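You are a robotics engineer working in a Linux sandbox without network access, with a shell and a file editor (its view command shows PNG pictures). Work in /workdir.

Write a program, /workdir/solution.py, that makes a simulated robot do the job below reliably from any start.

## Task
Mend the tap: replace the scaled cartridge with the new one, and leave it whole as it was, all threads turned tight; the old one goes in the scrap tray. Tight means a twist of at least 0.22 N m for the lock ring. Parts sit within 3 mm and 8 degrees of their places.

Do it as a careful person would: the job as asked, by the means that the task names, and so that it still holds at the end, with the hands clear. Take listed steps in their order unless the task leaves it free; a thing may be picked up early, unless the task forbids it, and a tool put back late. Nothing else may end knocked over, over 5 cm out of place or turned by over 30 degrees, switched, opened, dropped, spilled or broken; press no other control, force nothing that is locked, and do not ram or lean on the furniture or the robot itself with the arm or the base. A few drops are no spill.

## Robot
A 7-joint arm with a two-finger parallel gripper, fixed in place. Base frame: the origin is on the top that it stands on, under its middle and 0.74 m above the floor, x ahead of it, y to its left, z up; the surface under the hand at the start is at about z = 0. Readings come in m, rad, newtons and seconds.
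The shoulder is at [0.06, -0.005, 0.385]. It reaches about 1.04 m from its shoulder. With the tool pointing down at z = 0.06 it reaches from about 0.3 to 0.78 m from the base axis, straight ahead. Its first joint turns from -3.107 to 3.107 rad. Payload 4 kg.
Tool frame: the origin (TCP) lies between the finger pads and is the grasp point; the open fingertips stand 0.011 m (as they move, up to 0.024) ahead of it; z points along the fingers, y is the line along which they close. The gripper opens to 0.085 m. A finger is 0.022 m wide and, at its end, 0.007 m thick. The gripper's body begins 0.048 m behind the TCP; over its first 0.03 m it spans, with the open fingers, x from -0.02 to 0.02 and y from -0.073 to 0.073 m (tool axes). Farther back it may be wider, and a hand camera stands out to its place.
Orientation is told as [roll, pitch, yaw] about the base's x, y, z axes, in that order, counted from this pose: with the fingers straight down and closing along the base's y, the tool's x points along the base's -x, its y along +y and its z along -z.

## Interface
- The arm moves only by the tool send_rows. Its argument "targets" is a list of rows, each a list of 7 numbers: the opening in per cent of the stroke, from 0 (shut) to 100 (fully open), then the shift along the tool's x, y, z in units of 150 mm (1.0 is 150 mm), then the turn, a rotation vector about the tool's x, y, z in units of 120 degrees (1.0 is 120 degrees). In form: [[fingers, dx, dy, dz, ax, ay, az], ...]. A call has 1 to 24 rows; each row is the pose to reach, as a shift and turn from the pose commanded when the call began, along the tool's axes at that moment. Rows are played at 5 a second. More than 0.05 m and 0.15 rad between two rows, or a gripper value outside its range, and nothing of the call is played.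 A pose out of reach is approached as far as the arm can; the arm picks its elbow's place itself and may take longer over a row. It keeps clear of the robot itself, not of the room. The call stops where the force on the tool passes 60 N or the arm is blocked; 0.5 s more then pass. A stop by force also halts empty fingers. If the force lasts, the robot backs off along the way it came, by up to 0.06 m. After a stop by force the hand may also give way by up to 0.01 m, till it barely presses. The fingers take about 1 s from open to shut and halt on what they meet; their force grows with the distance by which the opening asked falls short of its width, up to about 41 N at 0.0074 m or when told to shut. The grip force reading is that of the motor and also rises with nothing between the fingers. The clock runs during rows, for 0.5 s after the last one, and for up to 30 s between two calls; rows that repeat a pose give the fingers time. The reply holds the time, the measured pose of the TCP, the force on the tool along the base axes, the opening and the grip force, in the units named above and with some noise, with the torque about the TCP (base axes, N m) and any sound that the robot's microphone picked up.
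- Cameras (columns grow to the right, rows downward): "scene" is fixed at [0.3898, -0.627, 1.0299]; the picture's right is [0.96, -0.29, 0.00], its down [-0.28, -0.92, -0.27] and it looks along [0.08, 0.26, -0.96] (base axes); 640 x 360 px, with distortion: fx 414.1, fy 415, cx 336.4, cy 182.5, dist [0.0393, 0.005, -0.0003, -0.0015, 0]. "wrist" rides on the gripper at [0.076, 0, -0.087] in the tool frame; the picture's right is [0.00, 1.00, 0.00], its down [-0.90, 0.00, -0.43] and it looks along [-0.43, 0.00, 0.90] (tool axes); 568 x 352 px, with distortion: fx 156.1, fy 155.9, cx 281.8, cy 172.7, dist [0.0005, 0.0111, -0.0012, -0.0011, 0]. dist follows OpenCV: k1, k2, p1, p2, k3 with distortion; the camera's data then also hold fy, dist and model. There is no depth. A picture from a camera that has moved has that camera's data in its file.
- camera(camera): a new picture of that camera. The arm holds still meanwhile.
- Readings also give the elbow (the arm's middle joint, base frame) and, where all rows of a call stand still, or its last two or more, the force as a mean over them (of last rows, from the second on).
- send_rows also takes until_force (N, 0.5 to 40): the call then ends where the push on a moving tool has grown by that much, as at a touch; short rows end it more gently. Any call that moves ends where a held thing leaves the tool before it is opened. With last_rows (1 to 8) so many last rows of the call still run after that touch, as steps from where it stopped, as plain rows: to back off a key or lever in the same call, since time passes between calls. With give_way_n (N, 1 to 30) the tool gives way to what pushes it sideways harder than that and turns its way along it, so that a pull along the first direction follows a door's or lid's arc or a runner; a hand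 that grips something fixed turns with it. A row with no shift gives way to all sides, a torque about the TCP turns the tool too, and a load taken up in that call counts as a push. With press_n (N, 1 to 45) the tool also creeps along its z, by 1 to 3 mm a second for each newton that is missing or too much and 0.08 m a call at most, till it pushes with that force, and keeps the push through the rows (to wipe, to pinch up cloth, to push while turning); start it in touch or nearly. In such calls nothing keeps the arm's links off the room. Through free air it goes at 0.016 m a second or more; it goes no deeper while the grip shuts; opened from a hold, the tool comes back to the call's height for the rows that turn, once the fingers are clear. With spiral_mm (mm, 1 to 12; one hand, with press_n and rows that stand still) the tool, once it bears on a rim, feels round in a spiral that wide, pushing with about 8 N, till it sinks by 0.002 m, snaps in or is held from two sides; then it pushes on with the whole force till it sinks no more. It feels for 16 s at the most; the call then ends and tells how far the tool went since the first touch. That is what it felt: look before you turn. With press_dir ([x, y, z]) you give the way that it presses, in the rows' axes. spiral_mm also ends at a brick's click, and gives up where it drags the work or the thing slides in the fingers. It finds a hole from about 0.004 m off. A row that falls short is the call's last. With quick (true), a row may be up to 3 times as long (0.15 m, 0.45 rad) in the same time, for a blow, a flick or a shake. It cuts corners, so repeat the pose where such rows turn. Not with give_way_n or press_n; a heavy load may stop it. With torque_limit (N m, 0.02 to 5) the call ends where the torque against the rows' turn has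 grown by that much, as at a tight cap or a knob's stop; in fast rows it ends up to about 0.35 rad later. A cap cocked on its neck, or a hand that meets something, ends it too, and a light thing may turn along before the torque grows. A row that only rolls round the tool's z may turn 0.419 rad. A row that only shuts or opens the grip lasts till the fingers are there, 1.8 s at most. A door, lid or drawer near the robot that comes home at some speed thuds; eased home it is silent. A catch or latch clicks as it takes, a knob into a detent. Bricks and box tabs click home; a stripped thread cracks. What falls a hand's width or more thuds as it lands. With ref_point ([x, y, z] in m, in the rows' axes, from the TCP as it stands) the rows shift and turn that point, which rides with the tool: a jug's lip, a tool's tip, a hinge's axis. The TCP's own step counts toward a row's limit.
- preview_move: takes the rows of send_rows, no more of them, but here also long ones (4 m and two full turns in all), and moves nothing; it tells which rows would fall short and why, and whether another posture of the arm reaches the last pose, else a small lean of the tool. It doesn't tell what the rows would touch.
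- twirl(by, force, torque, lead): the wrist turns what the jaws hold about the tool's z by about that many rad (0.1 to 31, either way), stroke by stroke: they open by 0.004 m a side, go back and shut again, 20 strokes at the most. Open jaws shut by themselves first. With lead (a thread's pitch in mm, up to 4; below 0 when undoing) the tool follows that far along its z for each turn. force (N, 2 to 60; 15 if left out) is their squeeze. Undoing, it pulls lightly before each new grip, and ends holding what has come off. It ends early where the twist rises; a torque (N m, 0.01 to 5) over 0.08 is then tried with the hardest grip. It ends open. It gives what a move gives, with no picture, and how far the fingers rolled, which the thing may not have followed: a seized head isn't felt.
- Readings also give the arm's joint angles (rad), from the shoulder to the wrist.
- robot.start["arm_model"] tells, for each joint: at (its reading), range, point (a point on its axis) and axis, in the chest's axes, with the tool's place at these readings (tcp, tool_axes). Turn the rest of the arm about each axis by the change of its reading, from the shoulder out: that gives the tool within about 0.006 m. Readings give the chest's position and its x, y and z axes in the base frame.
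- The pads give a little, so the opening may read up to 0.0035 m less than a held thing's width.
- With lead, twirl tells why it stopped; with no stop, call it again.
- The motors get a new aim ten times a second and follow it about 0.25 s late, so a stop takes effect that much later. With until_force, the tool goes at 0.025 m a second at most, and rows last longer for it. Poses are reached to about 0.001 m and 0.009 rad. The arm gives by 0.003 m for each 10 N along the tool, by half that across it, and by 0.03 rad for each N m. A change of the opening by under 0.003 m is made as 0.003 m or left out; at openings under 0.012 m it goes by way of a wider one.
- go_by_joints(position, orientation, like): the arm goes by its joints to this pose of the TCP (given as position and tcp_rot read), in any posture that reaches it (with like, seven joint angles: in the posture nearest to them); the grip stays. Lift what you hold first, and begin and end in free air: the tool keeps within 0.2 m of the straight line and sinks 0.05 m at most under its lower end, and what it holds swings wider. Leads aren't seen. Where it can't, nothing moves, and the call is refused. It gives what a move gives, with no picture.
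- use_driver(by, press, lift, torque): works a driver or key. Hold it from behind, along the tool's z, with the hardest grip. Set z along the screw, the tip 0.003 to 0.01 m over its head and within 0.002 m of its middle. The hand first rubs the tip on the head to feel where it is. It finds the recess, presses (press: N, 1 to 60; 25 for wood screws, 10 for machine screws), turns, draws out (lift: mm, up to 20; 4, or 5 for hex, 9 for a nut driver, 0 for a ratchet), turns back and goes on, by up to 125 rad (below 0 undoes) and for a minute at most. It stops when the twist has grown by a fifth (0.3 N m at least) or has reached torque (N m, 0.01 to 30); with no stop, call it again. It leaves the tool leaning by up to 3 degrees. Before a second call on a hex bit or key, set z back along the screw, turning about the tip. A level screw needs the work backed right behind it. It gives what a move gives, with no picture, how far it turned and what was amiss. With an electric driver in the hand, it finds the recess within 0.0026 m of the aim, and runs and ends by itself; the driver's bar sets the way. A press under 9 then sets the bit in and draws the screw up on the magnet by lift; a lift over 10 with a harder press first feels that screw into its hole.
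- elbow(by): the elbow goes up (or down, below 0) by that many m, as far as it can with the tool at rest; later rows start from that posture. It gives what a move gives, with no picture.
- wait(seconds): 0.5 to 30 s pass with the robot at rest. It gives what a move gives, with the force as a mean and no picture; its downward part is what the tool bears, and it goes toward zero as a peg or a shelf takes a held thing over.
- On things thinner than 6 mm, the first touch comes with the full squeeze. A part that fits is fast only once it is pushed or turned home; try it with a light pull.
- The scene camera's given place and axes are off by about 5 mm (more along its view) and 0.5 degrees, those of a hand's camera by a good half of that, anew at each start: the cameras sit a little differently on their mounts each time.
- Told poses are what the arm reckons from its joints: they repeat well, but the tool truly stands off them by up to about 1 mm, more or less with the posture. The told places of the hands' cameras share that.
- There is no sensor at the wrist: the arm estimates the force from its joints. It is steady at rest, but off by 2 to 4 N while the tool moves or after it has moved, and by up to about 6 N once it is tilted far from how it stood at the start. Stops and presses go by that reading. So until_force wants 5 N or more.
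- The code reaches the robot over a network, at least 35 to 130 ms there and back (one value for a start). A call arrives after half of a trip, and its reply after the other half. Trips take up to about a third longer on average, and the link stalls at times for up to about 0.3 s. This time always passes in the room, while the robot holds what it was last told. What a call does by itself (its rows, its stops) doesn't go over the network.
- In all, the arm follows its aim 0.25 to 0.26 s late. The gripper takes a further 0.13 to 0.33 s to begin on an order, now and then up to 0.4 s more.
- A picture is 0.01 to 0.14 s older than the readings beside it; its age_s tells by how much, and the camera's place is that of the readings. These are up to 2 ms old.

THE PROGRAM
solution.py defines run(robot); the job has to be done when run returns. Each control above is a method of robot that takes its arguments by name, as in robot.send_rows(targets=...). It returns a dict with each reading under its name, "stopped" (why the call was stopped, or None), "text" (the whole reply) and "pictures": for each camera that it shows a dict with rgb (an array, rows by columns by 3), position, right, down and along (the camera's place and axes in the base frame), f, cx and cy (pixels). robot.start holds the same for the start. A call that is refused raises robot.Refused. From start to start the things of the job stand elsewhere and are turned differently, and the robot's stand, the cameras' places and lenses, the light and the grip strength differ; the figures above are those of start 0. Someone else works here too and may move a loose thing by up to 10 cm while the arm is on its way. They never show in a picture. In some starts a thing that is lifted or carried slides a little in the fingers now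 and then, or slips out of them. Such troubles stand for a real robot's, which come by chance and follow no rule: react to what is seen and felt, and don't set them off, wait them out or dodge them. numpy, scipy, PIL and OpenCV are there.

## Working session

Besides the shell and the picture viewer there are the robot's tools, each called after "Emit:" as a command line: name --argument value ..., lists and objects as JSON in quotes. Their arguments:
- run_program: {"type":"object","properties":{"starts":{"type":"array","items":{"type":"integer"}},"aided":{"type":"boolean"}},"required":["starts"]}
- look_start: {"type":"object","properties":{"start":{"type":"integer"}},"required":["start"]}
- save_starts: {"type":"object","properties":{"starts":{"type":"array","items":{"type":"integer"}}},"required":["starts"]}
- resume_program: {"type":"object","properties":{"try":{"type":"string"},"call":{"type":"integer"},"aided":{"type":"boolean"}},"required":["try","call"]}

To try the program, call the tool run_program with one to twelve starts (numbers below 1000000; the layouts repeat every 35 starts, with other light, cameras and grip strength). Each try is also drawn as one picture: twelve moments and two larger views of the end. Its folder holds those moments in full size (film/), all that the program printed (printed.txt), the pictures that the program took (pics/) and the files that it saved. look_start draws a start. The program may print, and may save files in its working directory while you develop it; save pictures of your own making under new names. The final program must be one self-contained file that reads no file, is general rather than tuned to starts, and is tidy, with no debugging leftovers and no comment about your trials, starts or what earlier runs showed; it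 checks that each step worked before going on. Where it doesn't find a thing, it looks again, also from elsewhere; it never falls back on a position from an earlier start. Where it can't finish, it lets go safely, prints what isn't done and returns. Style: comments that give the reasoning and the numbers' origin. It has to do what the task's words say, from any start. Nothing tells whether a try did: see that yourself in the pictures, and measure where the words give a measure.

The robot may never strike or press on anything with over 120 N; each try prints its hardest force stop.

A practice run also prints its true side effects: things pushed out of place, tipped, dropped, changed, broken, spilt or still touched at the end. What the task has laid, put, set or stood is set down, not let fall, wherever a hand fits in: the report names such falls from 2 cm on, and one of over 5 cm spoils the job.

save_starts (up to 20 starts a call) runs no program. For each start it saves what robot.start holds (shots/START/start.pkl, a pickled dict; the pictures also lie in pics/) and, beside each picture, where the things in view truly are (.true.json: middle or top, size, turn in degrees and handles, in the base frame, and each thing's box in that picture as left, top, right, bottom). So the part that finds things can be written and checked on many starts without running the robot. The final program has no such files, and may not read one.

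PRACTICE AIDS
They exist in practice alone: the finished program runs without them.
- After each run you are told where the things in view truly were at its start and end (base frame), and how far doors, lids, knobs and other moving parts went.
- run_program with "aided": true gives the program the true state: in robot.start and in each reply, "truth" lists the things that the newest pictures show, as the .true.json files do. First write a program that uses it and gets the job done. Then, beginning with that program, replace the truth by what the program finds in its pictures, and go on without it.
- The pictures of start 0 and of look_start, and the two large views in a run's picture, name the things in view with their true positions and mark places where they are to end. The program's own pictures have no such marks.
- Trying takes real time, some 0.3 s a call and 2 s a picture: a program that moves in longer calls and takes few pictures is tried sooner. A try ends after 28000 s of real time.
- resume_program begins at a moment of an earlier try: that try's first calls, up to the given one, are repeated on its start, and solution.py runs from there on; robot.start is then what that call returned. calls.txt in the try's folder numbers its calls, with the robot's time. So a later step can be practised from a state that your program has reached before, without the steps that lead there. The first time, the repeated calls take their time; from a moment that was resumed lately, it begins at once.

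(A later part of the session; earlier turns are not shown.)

```bash
cd /workdir; cat dev/src/00_head.py dev/src/10_arm.py
```

```text
"""Mend the mixer tap: take off lever, shroud and lock ring, swap the cartridge, build it up again.

Units are m, rad and N, in the base frame unless said otherwise. The kit's sizes and colours were
measured in calibrated pictures; where its things stand is found anew each time.
"""
from copy import copy
from dataclasses import dataclass, field
from functools import cache, cached_property

import cv2
import numpy as np
from scipy import ndimage
from scipy.optimize import least_squares
from scipy.spatial.transform import Rotation

UP = np.array([0.0, 0.0, 1.0])
FINGERS_DOWN = np.diag([-1.0, 1.0, -1.0])
STROKE = 0.085

BOARD_Z = 0.009
BOARD_HALF = np.array([0.4196, 0.1497])
BOARD_EDGES = [(BOARD_HALF, 0.0083)]
TRAY_HALF = np.array([0.056, 0.066])
TRAY_FLOOR = 0.013

# The tap's own axes start on its column; the spout and the lever's handle point along -x.
PLINTH_X = -0.03
PLINTH_HALF = np.array([0.1198, 0.0848])
PLINTH_TOP = 0.0537
PLINTH_EDGES = [(PLINTH_HALF, BOARD_Z), (PLINTH_HALF, 0.0173), (PLINTH_HALF - 0.010, PLINTH_TOP)]
BORE_FLOOR, BODY_TOP, NECK_TOP = 0.1225, 0.145, 0.1575
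DOTS = (-0.008, 0.005)      # the red dot on the lever's hub; the blue one mirrors it in y
HUB_Z = 0.2025              # the hub's top, with the lever on the tap


class Trouble(Exception):
    """A step has not worked and cannot be made good."""


def wrap(angle):
    """The same angle within -pi..pi."""
    return (angle + np.pi) % (2 * np.pi) - np.pi


def heading(angle):
    return np.array([np.cos(angle), np.sin(angle)])


def direction(vector):
    return np.arctan2(vector[1], vector[0])


def spin(yaw):
    """Rotation about the vertical."""
    return Rotation.from_euler("z", yaw).as_matrix()


def tipped(angle):
    """Rotation about y, which tips z towards x."""
    return Rotation.from_euler("y", angle).as_matrix()


def at(xy, z):
    return np.array([xy[0], xy[1], z], float)


def apart(a, b):
    """Level distance."""
    return np.hypot(a[0] - b[0], a[1] - b[1])


def attitude(yaw, lean=0.0):
    """Tool axes: fingers down, leaned about the closing line towards the camera's side.

    The camera then stands on the side opposite to heading(yaw)."""
    return spin(yaw) @ tipped(lean) @ FINGERS_DOWN


def yaw_of(R):
    return np.arctan2(-R[0, 1], R[1, 1])


def lean_of(R):
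    return np.arcsin(np.clip(R[2, 0], -1, 1))


def around(count):
    """So many angles, evenly round the circle."""
    return wrap(np.arange(count) * 2 * np.pi / count)


def finger_lead(opening):
    """How far the fingertips stand ahead of the TCP: 0.011 open, 0.024 shut, on an arc between."""
    return np.sqrt(0.0575 ** 2 - (opening / 2 - 0.0055) ** 2) - 0.033


TRAVEL_Z = 0.26     # from this height any part in the hand passes over the tap


class Arm:
    """Moves the tool in base coordinates and keeps the latest readings."""

    ROW_STEP, ROW_TURN = 0.04, 0.13     # just inside a row's limits of 0.05 m and 0.15 rad
    ROWS = 24                           # so a call turns less than half a turn, as its rows must

    def __init__(self, robot):
        self.robot = robot
        self.sounds = []
        self._note(robot.start)
        self.resync()
        self.fingers = 100.0
        # The second joint is as high as the chest, and within 6 mm of the first joint's axis.
        self.shoulder = robot.start["chest position"] + at(robot.start["arm_model"]["point"][0], 0)

    def _note(self, reply):
        self.reply = reply
        self.p = np.array(reply["position"], float)
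        self.R = Rotation.from_euler("xyz", reply["tcp_rot"]).as_matrix() @ FINGERS_DOWN
        self.opening = reply["opening"]
        self.sounds += [line[7:] for line in reply["text"].splitlines() if line.startswith("heard: ")]

    def resync(self):
        """Take the measured pose as the commanded one, which the robot does not tell."""
        self.aim_p, self.aim_R = self.p.copy(), self.R.copy()

    def bearing(self, xy):
        return direction(xy[:2] - self.shoulder[:2])

    def radius(self, xy):
        return apart(xy, self.shoulder)

    def winding(self, p, R):
        """The last joint's angle, roughly, in this pose: 0 with the camera away from the base."""
        return wrap(yaw_of(R) - self.bearing(p) - np.pi)

    def wound(self, xy, winding=0.0, lean=0.0):
        """The tool's axes for this winding at this place."""
        return attitude(self.bearing(xy) + np.pi + winding, lean)

    def ease(self, p, R):
        """0 in the arm's best posture, less towards its limits and -inf beyond; it adds to room in m.

        The wrist lies 0.31 behind the TCP and gets from 0.27 to 0.715 from the shoulder; the last
        joint has about 2.5 rad to spare each way. The pose must be reached from travelling height too."""
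        spans = [np.linalg.norm(at(p, z) - 0.3096 * R[:, 2] - self.shoulder) for z in (p[2], TRAVEL_Z)]
        winding = abs(self.winding(p, R))
        if min(spans) < 0.29 or max(spans) > 0.708 or winding > 2.5:
            return -np.inf
        return -0.002 * winding ** 2 - 0.04 * abs(lean_of(R)) - 0.2 * max(0.35 - min(spans), max(spans) - 0.69, 0)

    def play(self, poses, **options):
        """Run through (position, axes) poses; False if a call stopped or fell short."""
        for first in range(0, len(poses), self.ROWS):
            part = poses[first:first + self.ROWS]
            rows = [[self.fingers, *(self.aim_R.T @ (p - self.aim_p) / 0.15),
                     *(Rotation.from_matrix(self.aim_R.T @ R).as_rotvec() / np.radians(120))] for p, R in part]
            self._note(self.robot.send_rows(targets=np.array(rows, float).tolist(), **options))
            if self.reply["stopped"] or "out of reach" in self.reply["text"]:
                self.resync()
                return False
            self.aim_p, self.aim_R = part[-1]
        return True

    def line(self, p=None, R=None, step=ROW_STEP, turn=ROW_TURN, rest=0, **options):
        """Go straight to a pose, then stand still for `rest` rows."""
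        p = self.aim_p if p is None else np.asarray(p, float)
        R = self.aim_R if R is None else R
        twist = Rotation.from_matrix(R @ self.aim_R.T).as_rotvec()
        n = max(1, int(np.ceil(max(np.linalg.norm(p - self.aim_p) / step, np.linalg.norm(twist) / turn))))
        poses = [(self.aim_p + (p - self.aim_p) * s, Rotation.from_rotvec(twist * s).as_matrix() @ self.aim_R)
                 for s in np.arange(1, n + 1) / n]
        return self.play(poses + poses[-1:] * rest, **options)

    def rise(self, by, **options):
        return self.line(self.aim_p + by * UP, **options)

    def route(self, p0, p1, R):
        """Poses on an arc round the base, turning to R the way that keeps the last joint off its ends."""
        joint = self.reply["joint angles"][6]
        winding = joint + wrap(self.winding(p0, self.R) - joint)
        start = np.array([self.radius(p0), self.bearing(p0), p0[2], winding, lean_of(self.R)])
        change = [self.radius(p1), self.bearing(p1), p1[2], self.winding(p1, R), lean_of(R)] - start
        length = np.linalg.norm(change[:3] * [1, max(self.radius(p0), self.radius(p1)), 1])
        n = max(1, int(np.ceil(max(length / self.ROW_STEP, abs(change[[1, 3, 4]]).sum() / self.ROW_TURN))))
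        return [(at(self.shoulder[:2] + radius * heading(bearing), z), attitude(bearing + np.pi + winding, lean))
                for radius, bearing, z, winding, lean in start + np.outer(np.arange(1, n + 1) / n, change)]

    def settle(self, p, R, point=np.zeros(3), within=0.0003, tries=6):
        """Trim the aim till `point` (tool axes) is where the pose (p, R) would have it.

        The joints stick within about 0.5 mm, so only part of the error is added each time."""
        goal = p + R @ point
        for _ in range(tries):
            error = goal - (self.p + self.R @ point)
            tilt = Rotation.from_matrix(R @ self.R.T).as_rotvec()
            if np.hypot(*error[:2]) < within and abs(error[2]) < 2.5 * within and np.linalg.norm(tilt) < 0.009:
                break
            turned = Rotation.from_rotvec(0.4 * tilt).as_matrix() @ self.aim_R
            self.line(self.aim_p + 0.6 * error + (self.aim_R - turned) @ point, turned)

    def feel(self, depth, force, step=0.001):
        """Go down till the push has grown by `force`; False if nothing was met within `depth`.

        A stop takes 0.25 s to act, in which rows of 1 mm add about 4 N."""
        return not self.rise(-depth, step=step, until_force=force)

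    @property
    def twist(self):
        """The torque (N m) against a clockwise turn, as the mean of its reading and of how far the arm gives."""
        lag = Rotation.from_matrix(self.R @ self.aim_R.T).as_rotvec()[2]
        return (lag / 0.03 + self.reply["moment"][2]) / 2

    def open_to(self, width):
        self.fingers = float(np.clip(100 * width / STROKE, 0, 100))
        self.line(rest=2)
```

```bash
cd /workdir; cat dev/src/40_hand.py
```

```text
SEEN = 0.5          # a part scores 0.55 to 0.95 in a search, other things stay below
FITS = 0.4          # of a part's edges 0.5 and more are found where it is, 0.36 at most elsewhere
LIES_THERE = 0.46   # from four sides a part scores 0.5 to 0.85, other things 0.42 at most
ALL_TURNS = around(720)
UPRIGHT = [0.003, 0.003, 0.003, 1e-4, 1e-4, 1e-4]   # slack of a fit that only shifts the part


def pick(options, score, what):
    """The option that scores best; none may be out of reach."""
    scores = [score(*option) for option in options]
    if max(scores) == -np.inf:
        raise Trouble(f"the hand cannot get at {what}")
    return options[int(np.argmax(scores))]


class Hand:
    """Goes about the bench, looks, takes parts up and stands them down."""

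    def __init__(self, robot, bench):
        self.robot, self.bench, self.arm = robot, bench, Arm(robot)
        self.rig = Rig(View(robot.start["pictures"]["wrist"]), self.arm.p, self.arm.R)
        self.hold = None

    def look(self):
        return self.rig.apply(View(self.robot.camera(camera="wrist")["pictures"]["wrist"]), self.arm.opening)

    def comfort(self, p, R, balls, blocks, enough=0.025, least=0.0):
        """How well a pose suits: the arm's ease, less what the room round the hand lacks of `enough`."""
        ease = self.arm.ease(p, R)
        clear = room(p, R, balls, blocks) if ease > -np.inf else np.zeros(1)
        return ease - np.sum(np.maximum(enough - clear, 0)) if clear.min() > least else -np.inf

    def go(self, p, R):
        """Up, across at the lowest height that clears everything, and down to this pose."""
        arm = self.arm
        arm.resync()
        level, ceiling = max(arm.p[2], p[2]), TRAVEL_Z
        if self.hold:
            hang = max(np.max(-self.hold.hull @ axes[2]) for axes in (arm.R, R))
            ceiling = max(ceiling, self.bench.tap_top() + 0.02 + hang)
        if self.bench.tap is not None:
            balls, blocks = hand_balls(arm.opening, self.hold), self.bench.blocks()
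            while level < ceiling and any(room(*pose, balls, blocks).min() < 0.016
                                          for pose in arm.route(at(arm.p, level), at(p, level), R)):
                level = min(level + 0.02, ceiling)
        # A hand that starts higher than it need be sinks on the way, where the arm reaches farther.
        end = min(level, max(p[2], ceiling))
        arrived = level < arm.p[2] + 0.002 or arm.line(at(arm.p, level))
        arrived = arrived and arm.play(arm.route(at(arm.p, level), at(p, end), R))
        arrived = arrived and arm.line(p, R)
        self.check_hold()
        if not arrived and np.linalg.norm(arm.p - p) > 0.005:
            say('go failed', p, arm.p, arm.reply["text"][:300])  #D
            raise Trouble("the arm was stopped on its way")

    def check_hold(self):
        """Raise if the part is no longer in the fingers; it is then believed to stand under them."""
        if self.hold and abs(self.arm.opening - self.hold.width) > 0.004:
            part = self.hold.part
            self.forget_hold()
            part.foot[2], part.axes = part.seat if part.on_tap else self.bench.ground(part.foot), spin(part.yaw)
            raise Trouble(f"the {part.name} slipped out of the fingers")

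    def forget_hold(self):
        part, arm = self.hold.part, self.arm
        part.foot, part.axes = arm.p + arm.R @ self.hold.foot, arm.R @ self.hold.axes
        part.on_tap = apart(part.foot, self.bench.tap) < 0.012
        self.hold = None

    def grip(self, part, width):
        """Shut the fingers on the part; their opening tells whether it is between them."""
        arm = self.arm
        arm.open_to(0.0)
        say('grip', part.name, arm.opening, arm.reply["grasp_force"])  #D
        if abs(arm.opening - width) > 0.004:
            arm.open_to(width + 0.016)
            raise Trouble(f"the fingers missed the {part.name}")

    def take_hold(self, part):
        """Note how the gripped part lies in the hand; the fingers have drawn it to their middle."""
        arm = self.arm
        foot = (part.foot - arm.p) @ arm.R - [0, (part.middle - arm.p) @ arm.R[:, 1], 0]
        self.hold, part.foot, part.on_tap = Hold(part, foot, arm.R.T @ part.axes, arm.opening), None, False

    def lift(self, height, step):
        """Lift the held part straight up till its foot is at this height."""
        arm = self.arm
        arm.rise(max(height - (arm.p + arm.R @ self.hold.foot)[2], 0), step=step, rest=1)
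        self.check_hold()

    def let_go(self):
        """Open, and draw the fingers back till their tips are clear of the part."""
        arm, hold = self.arm, self.hold
        self.forget_hold()
        arm.open_to(max(hold.part.wide, hold.width + 0.016))
        arm.resync()
        arm.line(arm.p - (0.033 - hold.hull[:, 2].min()) * arm.R[:, 2], step=0.015)

    def close_in(self, p, R):
        """Bring the open fingers down round a part, feeling for anything in their way."""
        arm = self.arm
        if not arm.line(p, R, step=0.004, until_force=10) and not arm.line(p, R, step=0.002, until_force=7):
            raise Trouble("the fingers met something on their way down")
        arm.settle(p, R)

    def overhead(self, xy, z, R):
        """The TCP at the height z that puts the camera straight over xy."""
        return at(xy[:2] - (R @ self.rig.place)[:2], z)

    def look_down(self, place, z, aside=np.zeros(2)):
        """A picture of a place from straight over it or this far aside, with the TCP at the height z or
        as little above as will do."""
        balls, blocks = hand_balls(self.arm.opening, self.hold), self.bench.blocks()

        def score(p, R):
            way = place - p - R @ self.rig.place
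            in_view = way @ R @ self.rig.axes[2] > np.cos(0.7) * np.linalg.norm(way)
            turn = abs(self.arm.winding(p, R) - self.arm.winding(self.arm.p, self.arm.R)) if aside.any() else 0.0
            return self.comfort(p, R, balls, blocks, least=0.012) - 0.2 * p[2] - 0.002 * turn if in_view else -np.inf

        axes = [self.arm.wound(place, winding, lean) for winding in around(12) for lean in (0.0, 0.3)]
        poses = [(self.overhead(place[:2] + share * aside, min(z + more, 0.3), R), R)
                 for R in axes for more, share in ((0.0, 1), (0.04, 1), (0.08, 1), (0.12, 0.5), (0.18, 0))]
        self.go(*pick(poses, score, "a place to look from"))
        return self.look()

    def look_round(self, place, z, aside):
        """Pictures of a place from three sides."""
        return [self.look_down(place, z, aside * heading(self.arm.bearing(place) + side)) for side in (-2.1, 0.0, 2.1)]

    def stations(self, near):
        """Places from which to search the whole board: the one given, then others by their distance."""
        arm = self.arm
        places = [near[:2]] + sorted((self.bench.spot(along, 0) for along in (-0.28, 0.0, 0.28)), key=lambda xy: apart(xy, near))
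        return [at(arm.shoulder[:2] + np.clip(arm.radius(xy), 0.36, 0.72) * heading(arm.bearing(xy)), BOARD_Z) for xy in places]

    def scan(self, near, finder, what):
        """Look along the board, first near the given place, till finder(view) gives something."""
        for aside in (np.zeros(2), 0.1 * heading(0.0), 0.1 * heading(2.1), 0.1 * heading(4.2)):
            for place in self.stations(near):
                found = finder(self.look_down(place, TRAVEL_Z, aside))
                if found is not None:
                    return found
        raise Trouble(f"{what} is nowhere to be seen")

    def inspect(self, part, near, half):
        """Look closely at a place, and note the part's pose if it lies there."""
        z = min(near[2] + 0.095, TRAVEL_Z)
        views = self.look_round(near, z, 0.07) + [self.look_down(near, z)]
        score, foot, axes = how_it_lies(part, views, near, half, self.bench.blocks(but=part, leaflet=False))
        say('inspect', part.name, near, half, 'score', round(score, 2), 'middle', foot + axes @ [-0.032 * bool(part.handle), 0, part.height / 2], 'tilt', round(np.degrees(np.arccos(axes[2, 2]))))  #D
        if score > LIES_THERE:
            part.foot, part.axes, part.on_tap = foot, axes, apart(foot, self.bench.tap) < 0.004
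        return score > LIES_THERE

    def locate(self, part, near):
        """Find a part wherever and however it lies; on the tap first, if it was last seen about there."""
        bench, tried = self.bench, []
        self.arm.open_to(STROKE)
        over_tap = at(bench.tap, bench.tap_top() - 0.005 if part.handle else NECK_TOP + 0.018)
        if apart(near, bench.tap) < 0.06 and self.inspect(part, over_tap, 0.036):
            return
        for least in (0.36, 0.25):      # the likelier places everywhere, then the less likely
            for place in self.stations(near):
                likely = likely_places(part, self.look_round(place, TRAVEL_Z, 0.1), place, bench)
                say('likely', [(round(float(s), 2), m.round(3).tolist()) for s, m in likely[:3]])  #D
                for score, middle in likely[:3]:
                    if score > least and all(apart(middle, other) > 0.015 for other in tried):
                        if self.inspect(part, middle + 0.006 * UP, 0.024):
                            return
                        tried.append(middle)
            if self.inspect(part, over_tap, 0.036):
                return
        raise Trouble(f"the {part.name} is nowhere to be seen")

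    def seek(self, part, near, will_do=lambda part: False):
        """Find a part, and stand it on the board unless it stands there, rests on the tap or `will_do`."""
        for _ in range(6):
            self.locate(part, near)
            upright = part.axes[2, 2] > np.cos(0.11)
            if upright and (part.rests or abs(part.foot[2] - BOARD_Z) < 0.003 and not self.bench.in_tray(part)):
                part.axes = spin(part.yaw)
                return
            if will_do(part):
                return
            self.pick_up(part)
            self.park()
            near = part.middle
        raise Trouble(f"the {part.name} will not stand")

    def pick_up(self, part):
        """Take up a part that lies anyhow, with the grip from which it can best be set down."""
        arm, blocks, own = self.arm, self.bench.blocks(but=part), np.array(part.blocks())

        def start(p, R):
            """From here the fingers come in, their tips clear of the part's body."""
            return p - (0.028 - np.min((part.foot + part.body @ part.axes.T - p) @ R[:, 2])) * R[:, 2]

        def score(p, R, width):
            snug, wide = hand_balls(width + 0.003), hand_balls(width + 0.016)
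            if min(room(p, R, snug, blocks).min() - 0.001, room(p, R, snug, own).min(), room(p, R, wide, own).min()) < 0:
                return -np.inf
            way_in = [(p + start(p, R)) / 2] + [start(p, R) + z * UP for z in (0.0, 0.03, 0.06, 0.1)]
            if min(room(point, R, wide, np.r_[blocks, own]).min() for point in way_in) < 0.001:
                return -np.inf
            merit = Hold(part, (part.foot - p) @ R, R.T @ part.axes, width).setting()[0]
            off_middle = np.linalg.norm(p + (finger_lead(width) - 0.008) * R[:, 2] - part.middle)
            return merit + self.comfort(p, R, wide, blocks, 0.008) - 0.5 * off_middle - 0.05 * abs(R[2, 1])

        def freedom(way):
            clear = [room(arm.p + far * way, arm.R, balls, blocks).min() for far in (0.005, 0.01, 0.02, 0.03, 0.045, 0.06)]
            return np.sum(np.minimum(clear, 0.004)) + 0.004 * way[2]

        p, R, width = pick(list(part.grips()), score, f"the {part.name}")
        say('pick_up', part.name, 'width', round(width, 3), 'lean', round(lean_of(R), 2), 'roll', round(R[2, 1], 2), 'winding', round(arm.winding(p, R), 2), 'room', round(room(p, R, hand_balls(width + 0.016), blocks[2:]).min(), 4))  #D
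        arm.open_to(width + 0.016)
        self.go(start(p, R), R)
        self.close_in(p, R)
        self.grip(part, width - 0.001)
        self.take_hold(part)
        # It may be hooked on the tap, or lie under the spout, so it need not come away straight up.
        balls = hand_balls(width, self.hold)
        way = max((spin(towards) @ tipped(slope) @ UP for slope in (0.0, 0.3, 0.7, 1.3) for towards in around(8)), key=freedom)
        free = arm.line(arm.aim_p + 0.06 * way, step=0.004, until_force=14)
        say('   away', way, free, np.round(self.hold.setting(), 2))  #D
        self.check_hold()
        if not free:
            self.let_go()
            raise Trouble(f"the {part.name} does not come away")

    def spot_part(self, part, view, half, pitch):
        """Where within `half` of its supposed place the view shows the part standing, or None."""
        R = spin(part.yaw)
        score, foot = part.shape.search([view], at(part.foot, self.bench.ground(part.foot)), R, square_grid(half, pitch))
        foot, _, share = part.shape.fit([view], foot, R, [0.003, 0.003, 1e-4, 1e-4, 1e-4, 1e-4])
        say('spot', part.name, foot, round(score, 2), round(share, 2))  #D
        return foot if score > SEEN and share > FITS else None

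    def find(self, part):
        """Find a loose part from close above, wherever it has got to, and give that view."""
        for _ in range(5):
            view = self.look_down(part.foot, part.foot[2] + part.height + 0.04)
            foot = self.spot_part(part, view, 0.03, 0.0015)
            if foot is None:
                self.seek(part, part.foot)
                continue
            moved, part.foot = apart(foot, part.foot), foot
            if moved < 0.012:
                if part.pointer:
                    score, yaw = part.pointer([view], foot, np.eye(3), ALL_TURNS)
                    part.axes = spin(yaw)
                    say('pointer', round(score, 2), np.degrees(part.yaw))  #D
                return view
        raise Trouble(f"the {part.name} does not stay where it is seen")

    def fetch(self, part, home):
        """Take a loose part up, if possible with a grip that can also bring it to the foot and yaw `home`."""
        arm, bench = self.arm, self.bench

        def score(twist, lean):
            R, there = attitude(part.yaw + twist, lean), attitude(home[1] + twist, lean)
            onward = max(arm.ease(part.grasp(home[0], there), there), -1.0)
            return self.comfort(part.grasp(part.foot, R), R, hand_balls(part.wide), bench.blocks(but=part)) + onward

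        grips = [(twist, lean) for twist in around(part.sides) for lean in (0.0, 0.15, 0.3, 0.45, 0.6)]
        for _ in range(5):
            arm.open_to(part.wide)
            views = [self.find(part)]
            twist, lean = max(grips, key=lambda grip: score(*grip))
            if score(twist, lean) < -0.9:       # it stands awkwardly, so it is moved first
                self.pick_up(part)
                self.park()
                continue
            R = attitude(part.yaw + twist, lean)
            say('fetch', part.name, 'twist', np.degrees(twist), 'lean', lean, 'winding', arm.winding(part.foot, R))  #D
            # Someone may move it as the hand comes near, so it is seen again from over it and from round it.
            arm.open_to(part.wide)
            self.go(part.grasp(part.foot + UP * (part.height - part.tips + 0.008), R), R)
            if not self.still_there(part, views):
                continue
            self.close_in(part.grasp(part.foot, R), R)
            if self.still_there(part, views):
                arm.settle(part.grasp(part.foot, R), R)
                self.grip(part, part.width)
                if part.sides == 4:     # a square stem is turned square to the pads
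                    part.axes = spin(yaw_of(arm.R) - twist)
                self.take_hold(part)
                self.lift(bench.ground(arm.p) + 0.03, 0.005)
                return
        raise Trouble(f"the {part.name} keeps moving")

    def still_there(self, part, views):
        """Take one more view and refine the part's place with it, unless it shows that the part has moved."""
        view, R = self.look(), spin(part.yaw)
        score, seen = part.shape.search([view], part.foot, R, square_grid(0.02, 0.001))
        say('again', part.name, round(score, 2), (seen - part.foot) * 1000)  #D
        if score < 0.3 or apart(seen, part.foot) > 0.0035:
            return False
        views.append(view)
        before = part.foot  #D
        part.foot, _, share = part.shape.fit(views, part.foot, R, UPRIGHT)
        say('   joint', (part.foot - before) * 1000, part.foot, round(share, 2))  #D
        return True

    def regard(self, view):
        """See how the part lies in the hand now: it may have slid down, turned, or tipped between the pads."""
        hold, part = self.hold, self.hold.part
        tcp, R, _ = view.hand
        foot, axes = tcp + R @ hold.foot, R @ hold.axes
        score, foot = part.shape.search([view], foot, axes, np.outer(np.arange(-0.012, 0.0025, 0.0005), UP), cost=8.0)
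        if part.handle:
            axes = axes @ spin(part.pointer([view], foot, axes, np.arange(-0.4, 0.4, 0.008))[1])
        level = spin(yaw_of(R))
        foot, axes, share = part.shape.fit([view], foot, axes, [0.0004, 1e-4, 0.002, 1e-4, 0.03 if part.pointer else 0.005, 1e-4],
                                           level, part.tips + 0.008)
        say('regard', part.name, round(score, 2), round(share, 2), 'foot', (foot - tcp - R @ hold.foot) @ level * 1000,  #D
            'turn', np.degrees(Rotation.from_matrix(axes @ (R @ hold.axes).T).as_rotvec() @ level))  #D
        hold.foot, hold.axes = (foot - tcp) @ R, R.T @ axes

    def set_down(self, p, R):
        """Bring the held part to the ground, due at about this pose, and let go only when it bears on it."""
        arm, name = self.arm, self.hold.part.name
        self.go(p + 0.018 * UP, R)
        for _ in range(4):      # a stop in free air is the force reading's drift
            touched = arm.feel(0.03, 5.0, 0.0015)
            self.check_hold()
            say('stand', name, touched, round((arm.p[2] - p[2]) * 1000, 1))  #D
            if touched and (arm.p[2] < p[2] + 0.003 or arm.feel(0.003, 5.0)):
                self.let_go()
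                return
        raise Trouble(f"the {name} found no ground")

    def park(self):
        """Set the held part down on a free place of the board, near the tap and easy to take it up from."""
        arm, bench, hold = self.arm, self.bench, self.hold
        balls, blocks = hand_balls(hold.part.wide, hold), bench.blocks()
        _, lean, height = hold.setting()

        def score(p, R):
            axis = R @ hold.axes[:, 2]
            worth = min(self.comfort(point + 0.002 * UP, R, balls, blocks, 0.05) for point in (p, p - 0.05 * lean * R[:, 2]))
            if abs(axis[2]) < 0.5:      # from its side it is taken up again with the camera low over its top
                worth += max(self.comfort(p, attitude(direction(-axis), LEANS[0]), balls[:-len(hold.hull)], blocks[2:], 0.05), -0.2)
            return worth - 0.04 * apart(p, bench.tap) - 0.2 * max(abs((p[:2] - bench.board[:2]) @ across) - 0.05, 0)

        across = heading(bench.board[2] + np.pi / 2)
        spots = [bench.spot(along, aside) for along in np.arange(-0.36, 0.37, 0.02) for aside in np.arange(-0.1, 0.11, 0.025)]
        poses = [(at(xy, BOARD_Z + height), attitude(bench.board[2] + turn, lean)) for xy in spots
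                 if 0.34 < arm.radius(xy) < 0.66 and apart(xy, bench.tray) > 0.1 for turn in around(8)]
        p, R = pick(poses, score, "a free place")
        say('park', hold.part.name, p, 'lean', round(lean, 2), 'winding', round(arm.winding(p, R), 2), 'room', round(room(p, R, balls, blocks[2:]).min(), 3))  #D
        self.set_down(p, R)

    def confirm_standing(self, part):
        foot = self.spot_part(part, self.look(), 0.01, 0.001)
        if foot is None:
            raise Trouble(f"the {part.name} is not seen to stand where it was put")
        part.foot, part.axes = foot, spin(part.yaw)
```

```bash
cd /workdir; cat dev/src/50_job.py
```

```text
PITCH = 0.0015              # of the ring's thread, which is about three turns long
HALF_STROKE = 1.5           # the wrist turns the ring from this winding on one side to the other
# Where a part jams on its way onto the tap, it is tried again this far off: (x, y, yaw).
NUDGES = [(0, 0, 0)] + [(*(size * heading(angle)), turn) for size, turns in ((0.001, (0.05, -0.05)), (0.002, (0.11, -0.11)))
                        for angle, turn in zip(around(6), 3 * turns)]


class Job:
    """The mend, step by step."""

    def __init__(self, robot):
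        self.lever = Part("lever", LEVER, 0.0234, 0.030, width=0.046, tips=0.0036, sides=2, entry=0.191, seat=0.1726,
                          proud=0.002, pointer=handle_turn, handle=0.085)
        self.shroud = Part("shroud", SHROUD, 0.0278, 0.027, width=0.0545, tips=0.003, sides=12, entry=0.163, seat=0.1447,
                           proud=0.002)
        self.ring = Part("lock ring", RING, 0.024, 0.0153, width=0.047, tips=0.0025, sides=12, entry=0.159, seat=0.1475,
                         proud=0.0045)
        self.old = Part("scaled cartridge", SCALED, 0.0175, 0.068, width=0.0237, tips=0.039, sides=12, entry=NECK_TOP,
                        seat=0.1225)
        self.new = Part("new cartridge", CARTRIDGE, 0.0175, 0.068, width=0.0088, tips=0.0515, sides=4, entry=NECK_TOP,
                        seat=0.1225, pointer=lug_turn, on_tap=False)
        self.robot, self.bench = robot, Bench([self.lever, self.shroud, self.ring, self.old, self.new])
        self.hand = Hand(robot, self.bench)
        self.arm = self.hand.arm

    def steps(self):
        """(what it is, the part that it handles, how it is done), in the leaflet's order."""
        return [("find the tap", None, self.find_tap),
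                ("find the tray and the new cartridge", None, self.find_others),
                ("take the lever off", self.lever, self.take_off),
                ("take the shroud off", self.shroud, self.take_off),
                ("take the lock ring off", self.ring, self.take_off),
                ("put the scaled cartridge in the tray", self.old, self.scrap),
                ("put the new cartridge in", self.new, self.put_on),
                ("screw the lock ring tight", self.ring, self.put_on),
                ("snap the shroud on", self.shroud, self.put_on),
                ("snap the lever on", self.lever, self.put_on)]

    # ---- finding the kit

    def glimpses(self):
        """Views of the bench: those of the start, then new ones from ever other places."""
        yield View(self.robot.start["pictures"]["scene"])
        for bearing in (self.arm.bearing(self.arm.p), -1.5, -0.7, 0.0, 0.7, 1.5):
            xy = self.arm.shoulder[:2] + 0.42 * heading(bearing)
            self.hand.go(at(xy, 0.42), self.arm.wound(xy))
            yield self.hand.look()
            yield View(self.robot.camera(camera="scene")["pictures"]["scene"])

    def find_tap(self):
        """Find board and tap, and calibrate the hand's camera on them."""
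        for view in self.glimpses():
            board = rough_board(view)
            plinth = None if board is None else rough_plinth(view, board)
            say('glimpse', board, plinth)  #D
            found = None if plinth is None else self.survey(board, plinth)
            if found is not None:
                self.bench.tap, self.bench.board = found
                for part in (self.lever, self.shroud, self.ring, self.old):
                    part.foot, part.axes = at(self.bench.tap, part.seat), spin(self.bench.tap[2])
                return
        raise Trouble("the tap is nowhere to be seen")

    def survey(self, board, plinth):
        """Look at a supposed tap from above and from all round: (tap, board), or None if it is none."""
        arm, hand, shots = self.arm, self.hand, []

        def shoot(xy, z, winding):
            hand.go(at(xy, z), arm.wound(xy, winding))
            shots.append((hand.look(), arm.p, arm.R))
            return shots[-1][0]

        for winding in (0.0, 1.5, -1.5):    # glare can hide the lever's dots from one side
            view = shoot(plinth, 0.36, winding)
            nearer = rough_board(view)
            board = board if nearer is None else nearer
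            seen = rough_plinth(view, board)
            if seen is None:
                continue
            plinth = seen
            score, red, blue = find_dots(view, plinth[:2], 0.05, HUB_Z)
            say('survey', board, plinth, round(score, 2))  #D
            if score > DOTS_CLEAR:
                break
        else:
            return None
        # The plinth gives the finer yaw, the dots tell which end of it is which.
        yaw = direction(red - blue) - np.pi / 2
        yaw += wrap(2 * (plinth[2] - yaw)) / 2
        tap = np.r_[(red + blue) / 2 - DOTS[0] * heading(yaw), yaw]
        for z, winding in ((0.27, 0.77), (0.235, 2.3), (0.235, -0.77), (0.27, -2.3), (0.235, 0.0)):
            shoot(tap, z, winding)
        return hand.rig.calibrate(shots, tap, board)

    def find_others(self):
        """Both stand on the board behind the tap, so the search starts there."""
        behind = self.bench.tap[:2] + 0.2 * heading(self.bench.tap[2])
        self.find_tray(behind)
        self.hand.seek(self.new, behind)

    def find_tray(self, near):
        self.bench.tray = self.hand.scan(near, lambda view: rough_tray(view, self.bench.board), "the tray")
        say('tray', self.bench.tray)  #D

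    def tap_moved(self, view):
        """Check by its plinth that the tap stands where it stood; if not, find it anew."""
        bench, old = self.bench, self.bench.tap

        def finder(view):
            plinth = rough_plinth(view, bench.board)
            if plinth is None:
                return None
            yaw = old[2] + wrap(2 * (plinth[2] - old[2])) / 2
            return fit_plinth(view, np.r_[plinth[:2] - PLINTH_X * heading(yaw), yaw])

        # One view of the plinth is good to 2 mm, so only more than that counts.
        tap = fit_plinth(view, old)
        say('plinth', tap if tap is None else (tap - old) * 1000)  #D
        if tap is None or apart(tap, old) > 0.004:
            tap = self.hand.scan(old, finder, "the tap")
        if apart(tap, old) < 0.004:
            return False
        self.note_tap(tap)
        return True

    def note_tap(self, tap):
        """The tap stands loose and creeps a little under the work; what is on it goes along."""
        for part in self.bench.parts:
            if part.rests:
                part.foot, part.axes = at(tap, part.foot[2]), spin(tap[2])
        self.bench.tap = tap

    def measure(self, shape, low, high):
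        """Where this shape is on the tap, its foot between two heights; None if it is not there.

        A view from straight above fixes x and y, one from beside that the height."""
        hand, bench = self.hand, self.bench
        z = bench.tap_top() + 0.042
        above = hand.look_down(at(bench.tap, NECK_TOP), z)
        hand.go(at(bench.tap, z), attitude(yaw_of(self.arm.R)))
        aside, R = hand.look(), spin(bench.tap[2])
        if self.tap_moved(aside):
            raise Trouble("the tap has been moved")
        score, foot = shape.search([above], at(bench.tap, low + 0.004), R, square_grid(0.008, 0.001))
        score_aside, foot = shape.search([aside], foot, R, np.outer(np.arange(low, high, 0.001) - foot[2], UP))
        foot, _, share = shape.fit([above, aside], foot, R, UPRIGHT)
        say('measure', round(score, 2), round(score_aside, 2), round(share, 2), (foot[:2] - bench.tap[:2]) * 1000, round(foot[2], 4))  #D
        # Chrome scores less here than on the wood, since the plinth behind it is grey too.
        return foot if max(score, score_aside) > 0.33 and share > 0.33 else None

    def examine(self, part):
        """Find a part on the tap; False unless it rests there."""
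        say('examine', part.name)  #D
        foot = self.measure(SUNK if part is self.new else part.shape, part.seat - 0.004, part.seat + 0.012)
        if foot is None:
            return False
        part.foot, part.on_tap = at(foot, max(foot[2], part.seat)), True
        if part.rests:      # the shroud's and the old cartridge's edges are too faint to give the axis
            faint = part in (self.shroud, self.old)
            self.note_tap(self.bench.tap if faint else np.r_[foot[:2], self.bench.tap[2]])
        return part.rests

    # ---- taking apart

    def take(self, part, lean=0.0):
        """Get the part into the hand, from the tap or from wherever it stands."""
        arm, hand, tap = self.arm, self.hand, self.bench.tap
        if hand.hold:
            return
        if not part.on_tap:
            hand.fetch(part, (at(tap, part.seat), tap[2]))
            return
        foot = part.foot
        axes = [(attitude(part.yaw + twist, lean),) for twist in around(part.sides)]
        R, = pick(axes, lambda R: arm.ease(part.grasp(foot, R), R), f"the {part.name}")
        if part is self.ring:
            R = arm.wound(tap, -HALF_STROKE)
        self.surround(part, R)
        if part is self.ring:
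            self.unscrew()
        else:
            hand.grip(part, part.width)
        hand.take_hold(part)
        # Lever and shroud pop off at about 8 N; a slow start keeps the arm from jumping then.
        hand.lift(foot[2] + 0.012, 0.002)
        hand.lift(self.bench.tap_top() + 0.015, 0.008)
        say('off', part.name, arm.sounds)  #D

    def surround(self, part, R):
        """Put the open fingers round a part on the tap."""
        self.arm.open_to(part.wide)
        self.hand.go(part.grasp(part.foot + UP * (part.height - part.tips + 0.006), R), R)
        self.hand.close_in(part.grasp(part.foot, R), R)

    def stroke(self, sense, push=0.0, **options):
        """Grip the ring anew and turn it half a turn along its thread, up for sense 1, down for -1.

        Gives whether the stroke ran to its end."""
        arm, ring, tap = self.arm, self.ring, self.bench.tap
        start = arm.wound(tap, -sense * HALF_STROKE)
        p = ring.grasp(at(tap, ring.foot[2]), start)
        arm.open_to(ring.wide)
        arm.resync()
        arm.play(arm.route(p, p, start))
        arm.settle(p, start)
        self.hand.grip(ring, ring.width)
        rise = sense * PITCH * HALF_STROKE / np.pi
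        whole = arm.line(arm.aim_p + (rise - push) * UP, arm.wound(tap, sense * HALF_STROKE), **options)
        ring.foot = at(tap, ring.foot[2] + PITCH * (arm.winding(tap, arm.R) + sense * HALF_STROKE) / (2 * np.pi))
        return whole

    def unscrew(self):
        """Turn the ring till a light pull lifts it, and keep hold of it."""
        arm, ring = self.arm, self.ring
        for _ in range(12):
            self.stroke(1)
            if ring.foot[2] > ring.seat + ring.proud - 0.001:
                # A ring that still holds keeps the arm back by all of the 3 mm, with about 10 N.
                before = arm.p[2]
                arm.rise(0.003, rest=2)
                say('pull', round((arm.p[2] - before) * 1000, 1), arm.opening)  #D
                if arm.p[2] - before > 0.0018:
                    ring.foot = ring.foot + (arm.p[2] - before) * UP
                    return
                arm.rise(-0.003)
        arm.open_to(ring.wide)
        raise Trouble("the lock ring does not come off")

    def take_off(self, part):
        """Take a part off the tap and park it."""
        if part.on_tap:
            if not self.examine(part):
                raise Trouble(f"the {part.name} is not seen on the tap")
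            self.take(part)
            self.hand.park()
            self.hand.confirm_standing(part)

    def scrap(self, part):
        """Stand the old cartridge in the tray. For a far tray the hand leans, and grips it so from the first."""
        arm, hand, bench = self.arm, self.hand, self.bench

        def ease(lean):
            R = arm.wound(bench.tray, 0.0, lean)
            return arm.ease(part.grasp(at(bench.tray[:2] + 0.01 * heading(arm.bearing(bench.tray)), TRAY_FLOOR), R), R)

        if bench.in_tray(part):
            return
        lean = max((0.6, 0.45, 0.3, 0.15, 0.0), key=ease)
        self.take(part, lean)
        for _ in range(4):
            # It need not stand in the very middle: the tray has 30 mm to spare round it.
            inward = -heading(arm.bearing(bench.tray))
            places = [(at(bench.tray[:2] + shift * inward, TRAY_FLOOR), yaw) for shift in (0, 0.01, 0.02) for yaw in around(24)]
            foot, yaw = pick(places, lambda foot, yaw: arm.ease(*hand.hold.pose(foot, yaw)) - apart(foot, bench.tray), "the tray")
            hand.go(*hand.hold.pose(foot + 0.05 * UP, yaw))
            tray = rough_tray(hand.look(), bench.board)
            say('tray', tray, 'lean', lean)  #D
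            if tray is None:
                self.find_tray(bench.tray)
                continue
            moved, bench.tray = apart(tray, bench.tray), tray
            if moved < 0.012:
                break
        else:
            raise Trouble("the tray does not stay where it is seen")
        hand.set_down(*hand.hold.pose(foot, yaw))
        hand.confirm_standing(part)
        if not bench.in_tray(part):
            raise Trouble("the scaled cartridge is not in the tray")

    # ---- building up

    def put_on(self, part):
        """Bring a part to its seat on the tap and make it fast there."""
        hand, bench = self.hand, self.bench
        if part is self.new and not part.on_tap:
            neck = self.measure(NECK, BODY_TOP - 0.004, BODY_TOP + 0.004)
            if neck is None:
                raise Trouble("the tap's empty neck is not seen")
            self.note_tap(np.r_[neck[:2], bench.tap[2]])
        if not part.rests:
            self.take(part)
            self.lower(part)
            if not self.examine(part):
                raise Trouble(f"the {part.name} does not sit down on the tap")
        if part is self.ring:
            self.tighten()
        elif part is not self.new:
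            self.snap(part)

    def lower(self, part):
        """Thread the held part onto the tap till it rests there, and let go."""
        arm, hand, tap = self.arm, self.hand, self.bench.tap
        hold, rest = hand.hold, part.seat + part.proud

        def height():
            return (arm.p + arm.R @ hold.foot)[2]

        def aim(xy, z, turn=0.0):
            pose = hold.pose(at(xy, z), tap[2] + turn)
            arm.line(*pose)
            arm.settle(*pose, hold.foot)

        hand.go(*hold.pose(at(tap, self.bench.tap_top() + 0.018), tap[2]))
        view = hand.look()
        hand.regard(view)
        if self.tap_moved(view):
            raise Trouble("the tap has been moved")
        aim(tap, height())
        arm.feel(height() - part.entry - 0.005, 8.0, 0.002)
        arm.sounds.clear()
        stops_inside = 0
        for tried, (dx, dy, turn) in enumerate(NUDGES):
            # Once it is in, the tap holds it sideways, and only its yaw is left to try.
            xy = (arm.p + arm.R @ hold.foot)[:2] if stops_inside else tap[:2] + [dx, dy]
            aim(xy, height() + 0.003 * bool(tried), turn if part.pointer else 0.0)
            say('  off', ((arm.p + arm.R @ hold.foot)[:2] - tap[:2]) * 1000)  #D
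            touched = arm.feel(height() - rest + 0.015, 6.0)
            hand.check_hold()
            say('lower', part.name, round(dx * 1000, 1), round(dy * 1000, 1), turn, touched, round((height() - rest) * 1000, 1), arm.reply["contact_force"], arm.sounds)  #D
            stops_inside += height() < part.entry - 0.008
            # It may only seem high for having slid in the fingers; a look will tell, once it cannot fall.
            if height() < rest + 0.0035 or stops_inside > 3:
                if tried and part is self.lever:
                    arm.line(R=spin(-turn) @ arm.aim_R)
                hand.let_go()
                return
        raise Trouble(f"the {part.name} jams on the tap")

    def snap(self, part):
        """Press a part home with the fingertips, since it would slide through a grip at the 25 N needed."""
        arm, hand, tap = self.arm, self.hand, self.bench.tap
        opening = 0.030 if part is self.shroud else 0.012      # on the shroud, astride the cartridge's collar
        home = part.seat + part.height + finger_lead(opening)
        arm.open_to(opening)
        for force in (30.0, 40.0):
            hand.go(at(tap, home + 0.008), arm.wound(tap))
            arm.feel(0.024, force, 0.0012)
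            high = arm.p[2] - home
            say('press', part.name, round(high * 1000, 1), arm.reply["contact_force"], arm.sounds)  #D
            arm.resync()
            if not arm.line(at(arm.p, home + 0.025), step=0.01):    # the part may pass for held and lost
                arm.line(at(arm.p, home + 0.025), step=0.01)
            # It snaps audibly. The fingertips give its height to 1 mm, half of what it sinks in snapping.
            if high < (0.002 if "snap" in arm.sounds else 0.0005 if force > 30 else -np.inf):
                part.foot = at(tap, part.seat)
                return
        raise Trouble(f"the {part.name} does not snap home")

    def tighten(self):
        """Screw the ring down till it bears with well over the 0.22 N m asked."""
        arm, ring, tap = self.arm, self.ring, self.bench.tap
        self.surround(ring, arm.wound(tap, HALF_STROKE))
        for _ in range(14):
            # The push of 1 mm, some 3 N, starts the thread.
            whole = self.stroke(-1, push=0.001, torque_limit=0.3)
            say('stroke', whole, round(arm.winding(tap, arm.R), 2), round(arm.twist, 2), round(ring.foot[2], 4), arm.sounds)  #D
            if (not whole or arm.twist > 0.25) and self.nip_up():
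                break
        else:
            arm.open_to(ring.wide)
            raise Trouble("the lock ring does not get tight")
        arm.open_to(ring.wide)
        if not (self.examine(ring) and ring.foot[2] < ring.seat + 0.002):
            raise Trouble("the lock ring binds before it is home")

    def nip_up(self):
        """Turn on in small steps and tell whether the ring is tight; the torque stop also trips on noise.

        A free ring reads 0.16 N m at most in the mean. A weak grip slips at about 0.4 N m."""
        twists = []
        for _ in range(18):
            self.arm.line(R=spin(-0.02) @ self.arm.aim_R)
            twists.append(self.arm.twist)
            if len(twists) > 2 and np.mean(twists[-3:]) > 0.55:
                break
        say('nip', np.round(twists, 2), self.arm.sounds)  #D
        return np.mean(twists[-3:]) > 0.55 or np.mean(twists[-8:]) > 0.32

    # ---- when things go wrong

    def unload(self):
        """Take the held part off the tap, if it is on it, and park it."""
        self.arm.resync()
        if apart(self.arm.p, self.bench.tap) < 0.03:
            self.hand.lift(self.bench.tap_top() + 0.015, 0.003)
        self.hand.park()

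    def recover(self, part):
        """Get the hand free, and the part standing on the board or resting on the tap."""
        if self.hand.hold:
            self.unload()
        self.arm.resync()
        self.hand.seek(part, part.foot, lambda part: part is self.old and self.bench.in_tray(part))
        self.note_tap(self.bench.tap)

    def attempt(self, what, part, action):
        """Do one step, and make good what goes wrong in it up to seven times."""
        for left in range(7, -1, -1):
            try:
                if left < 7 and part:
                    self.recover(part)
                say('STEP', what)  #D
                return action(part) if part else action()
            except (Trouble, self.robot.Refused) as trouble:
                print(f"{what}: {trouble}")
                if not left:
                    raise Trouble(str(trouble)) from None

    def withdraw(self):
        """Stand down what is held, and take the hand up and away from everything."""
        arm, hand = self.arm, self.hand
        try:
            if hand.hold:
                self.unload()
        except (Trouble, self.robot.Refused):
            if hand.hold:       # there is no good place, so it is set on whatever lies under it
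                arm.feel(0.3, 6.0, 0.003)
        arm.open_to(STROKE)
        arm.resync()
        arm.line(at(arm.p, max(arm.p[2], 0.33)))


def run(robot):
    job = Job(robot)
    steps = job.steps()
    try:
        while steps:
            job.attempt(*steps[0])
            del steps[0]
        print("The tap is mended, and the scaled cartridge stands in the tray.")
    except Trouble:
        print("Not done: " + "; ".join(what for what, _, _ in steps) + ".")
    job.withdraw()
```

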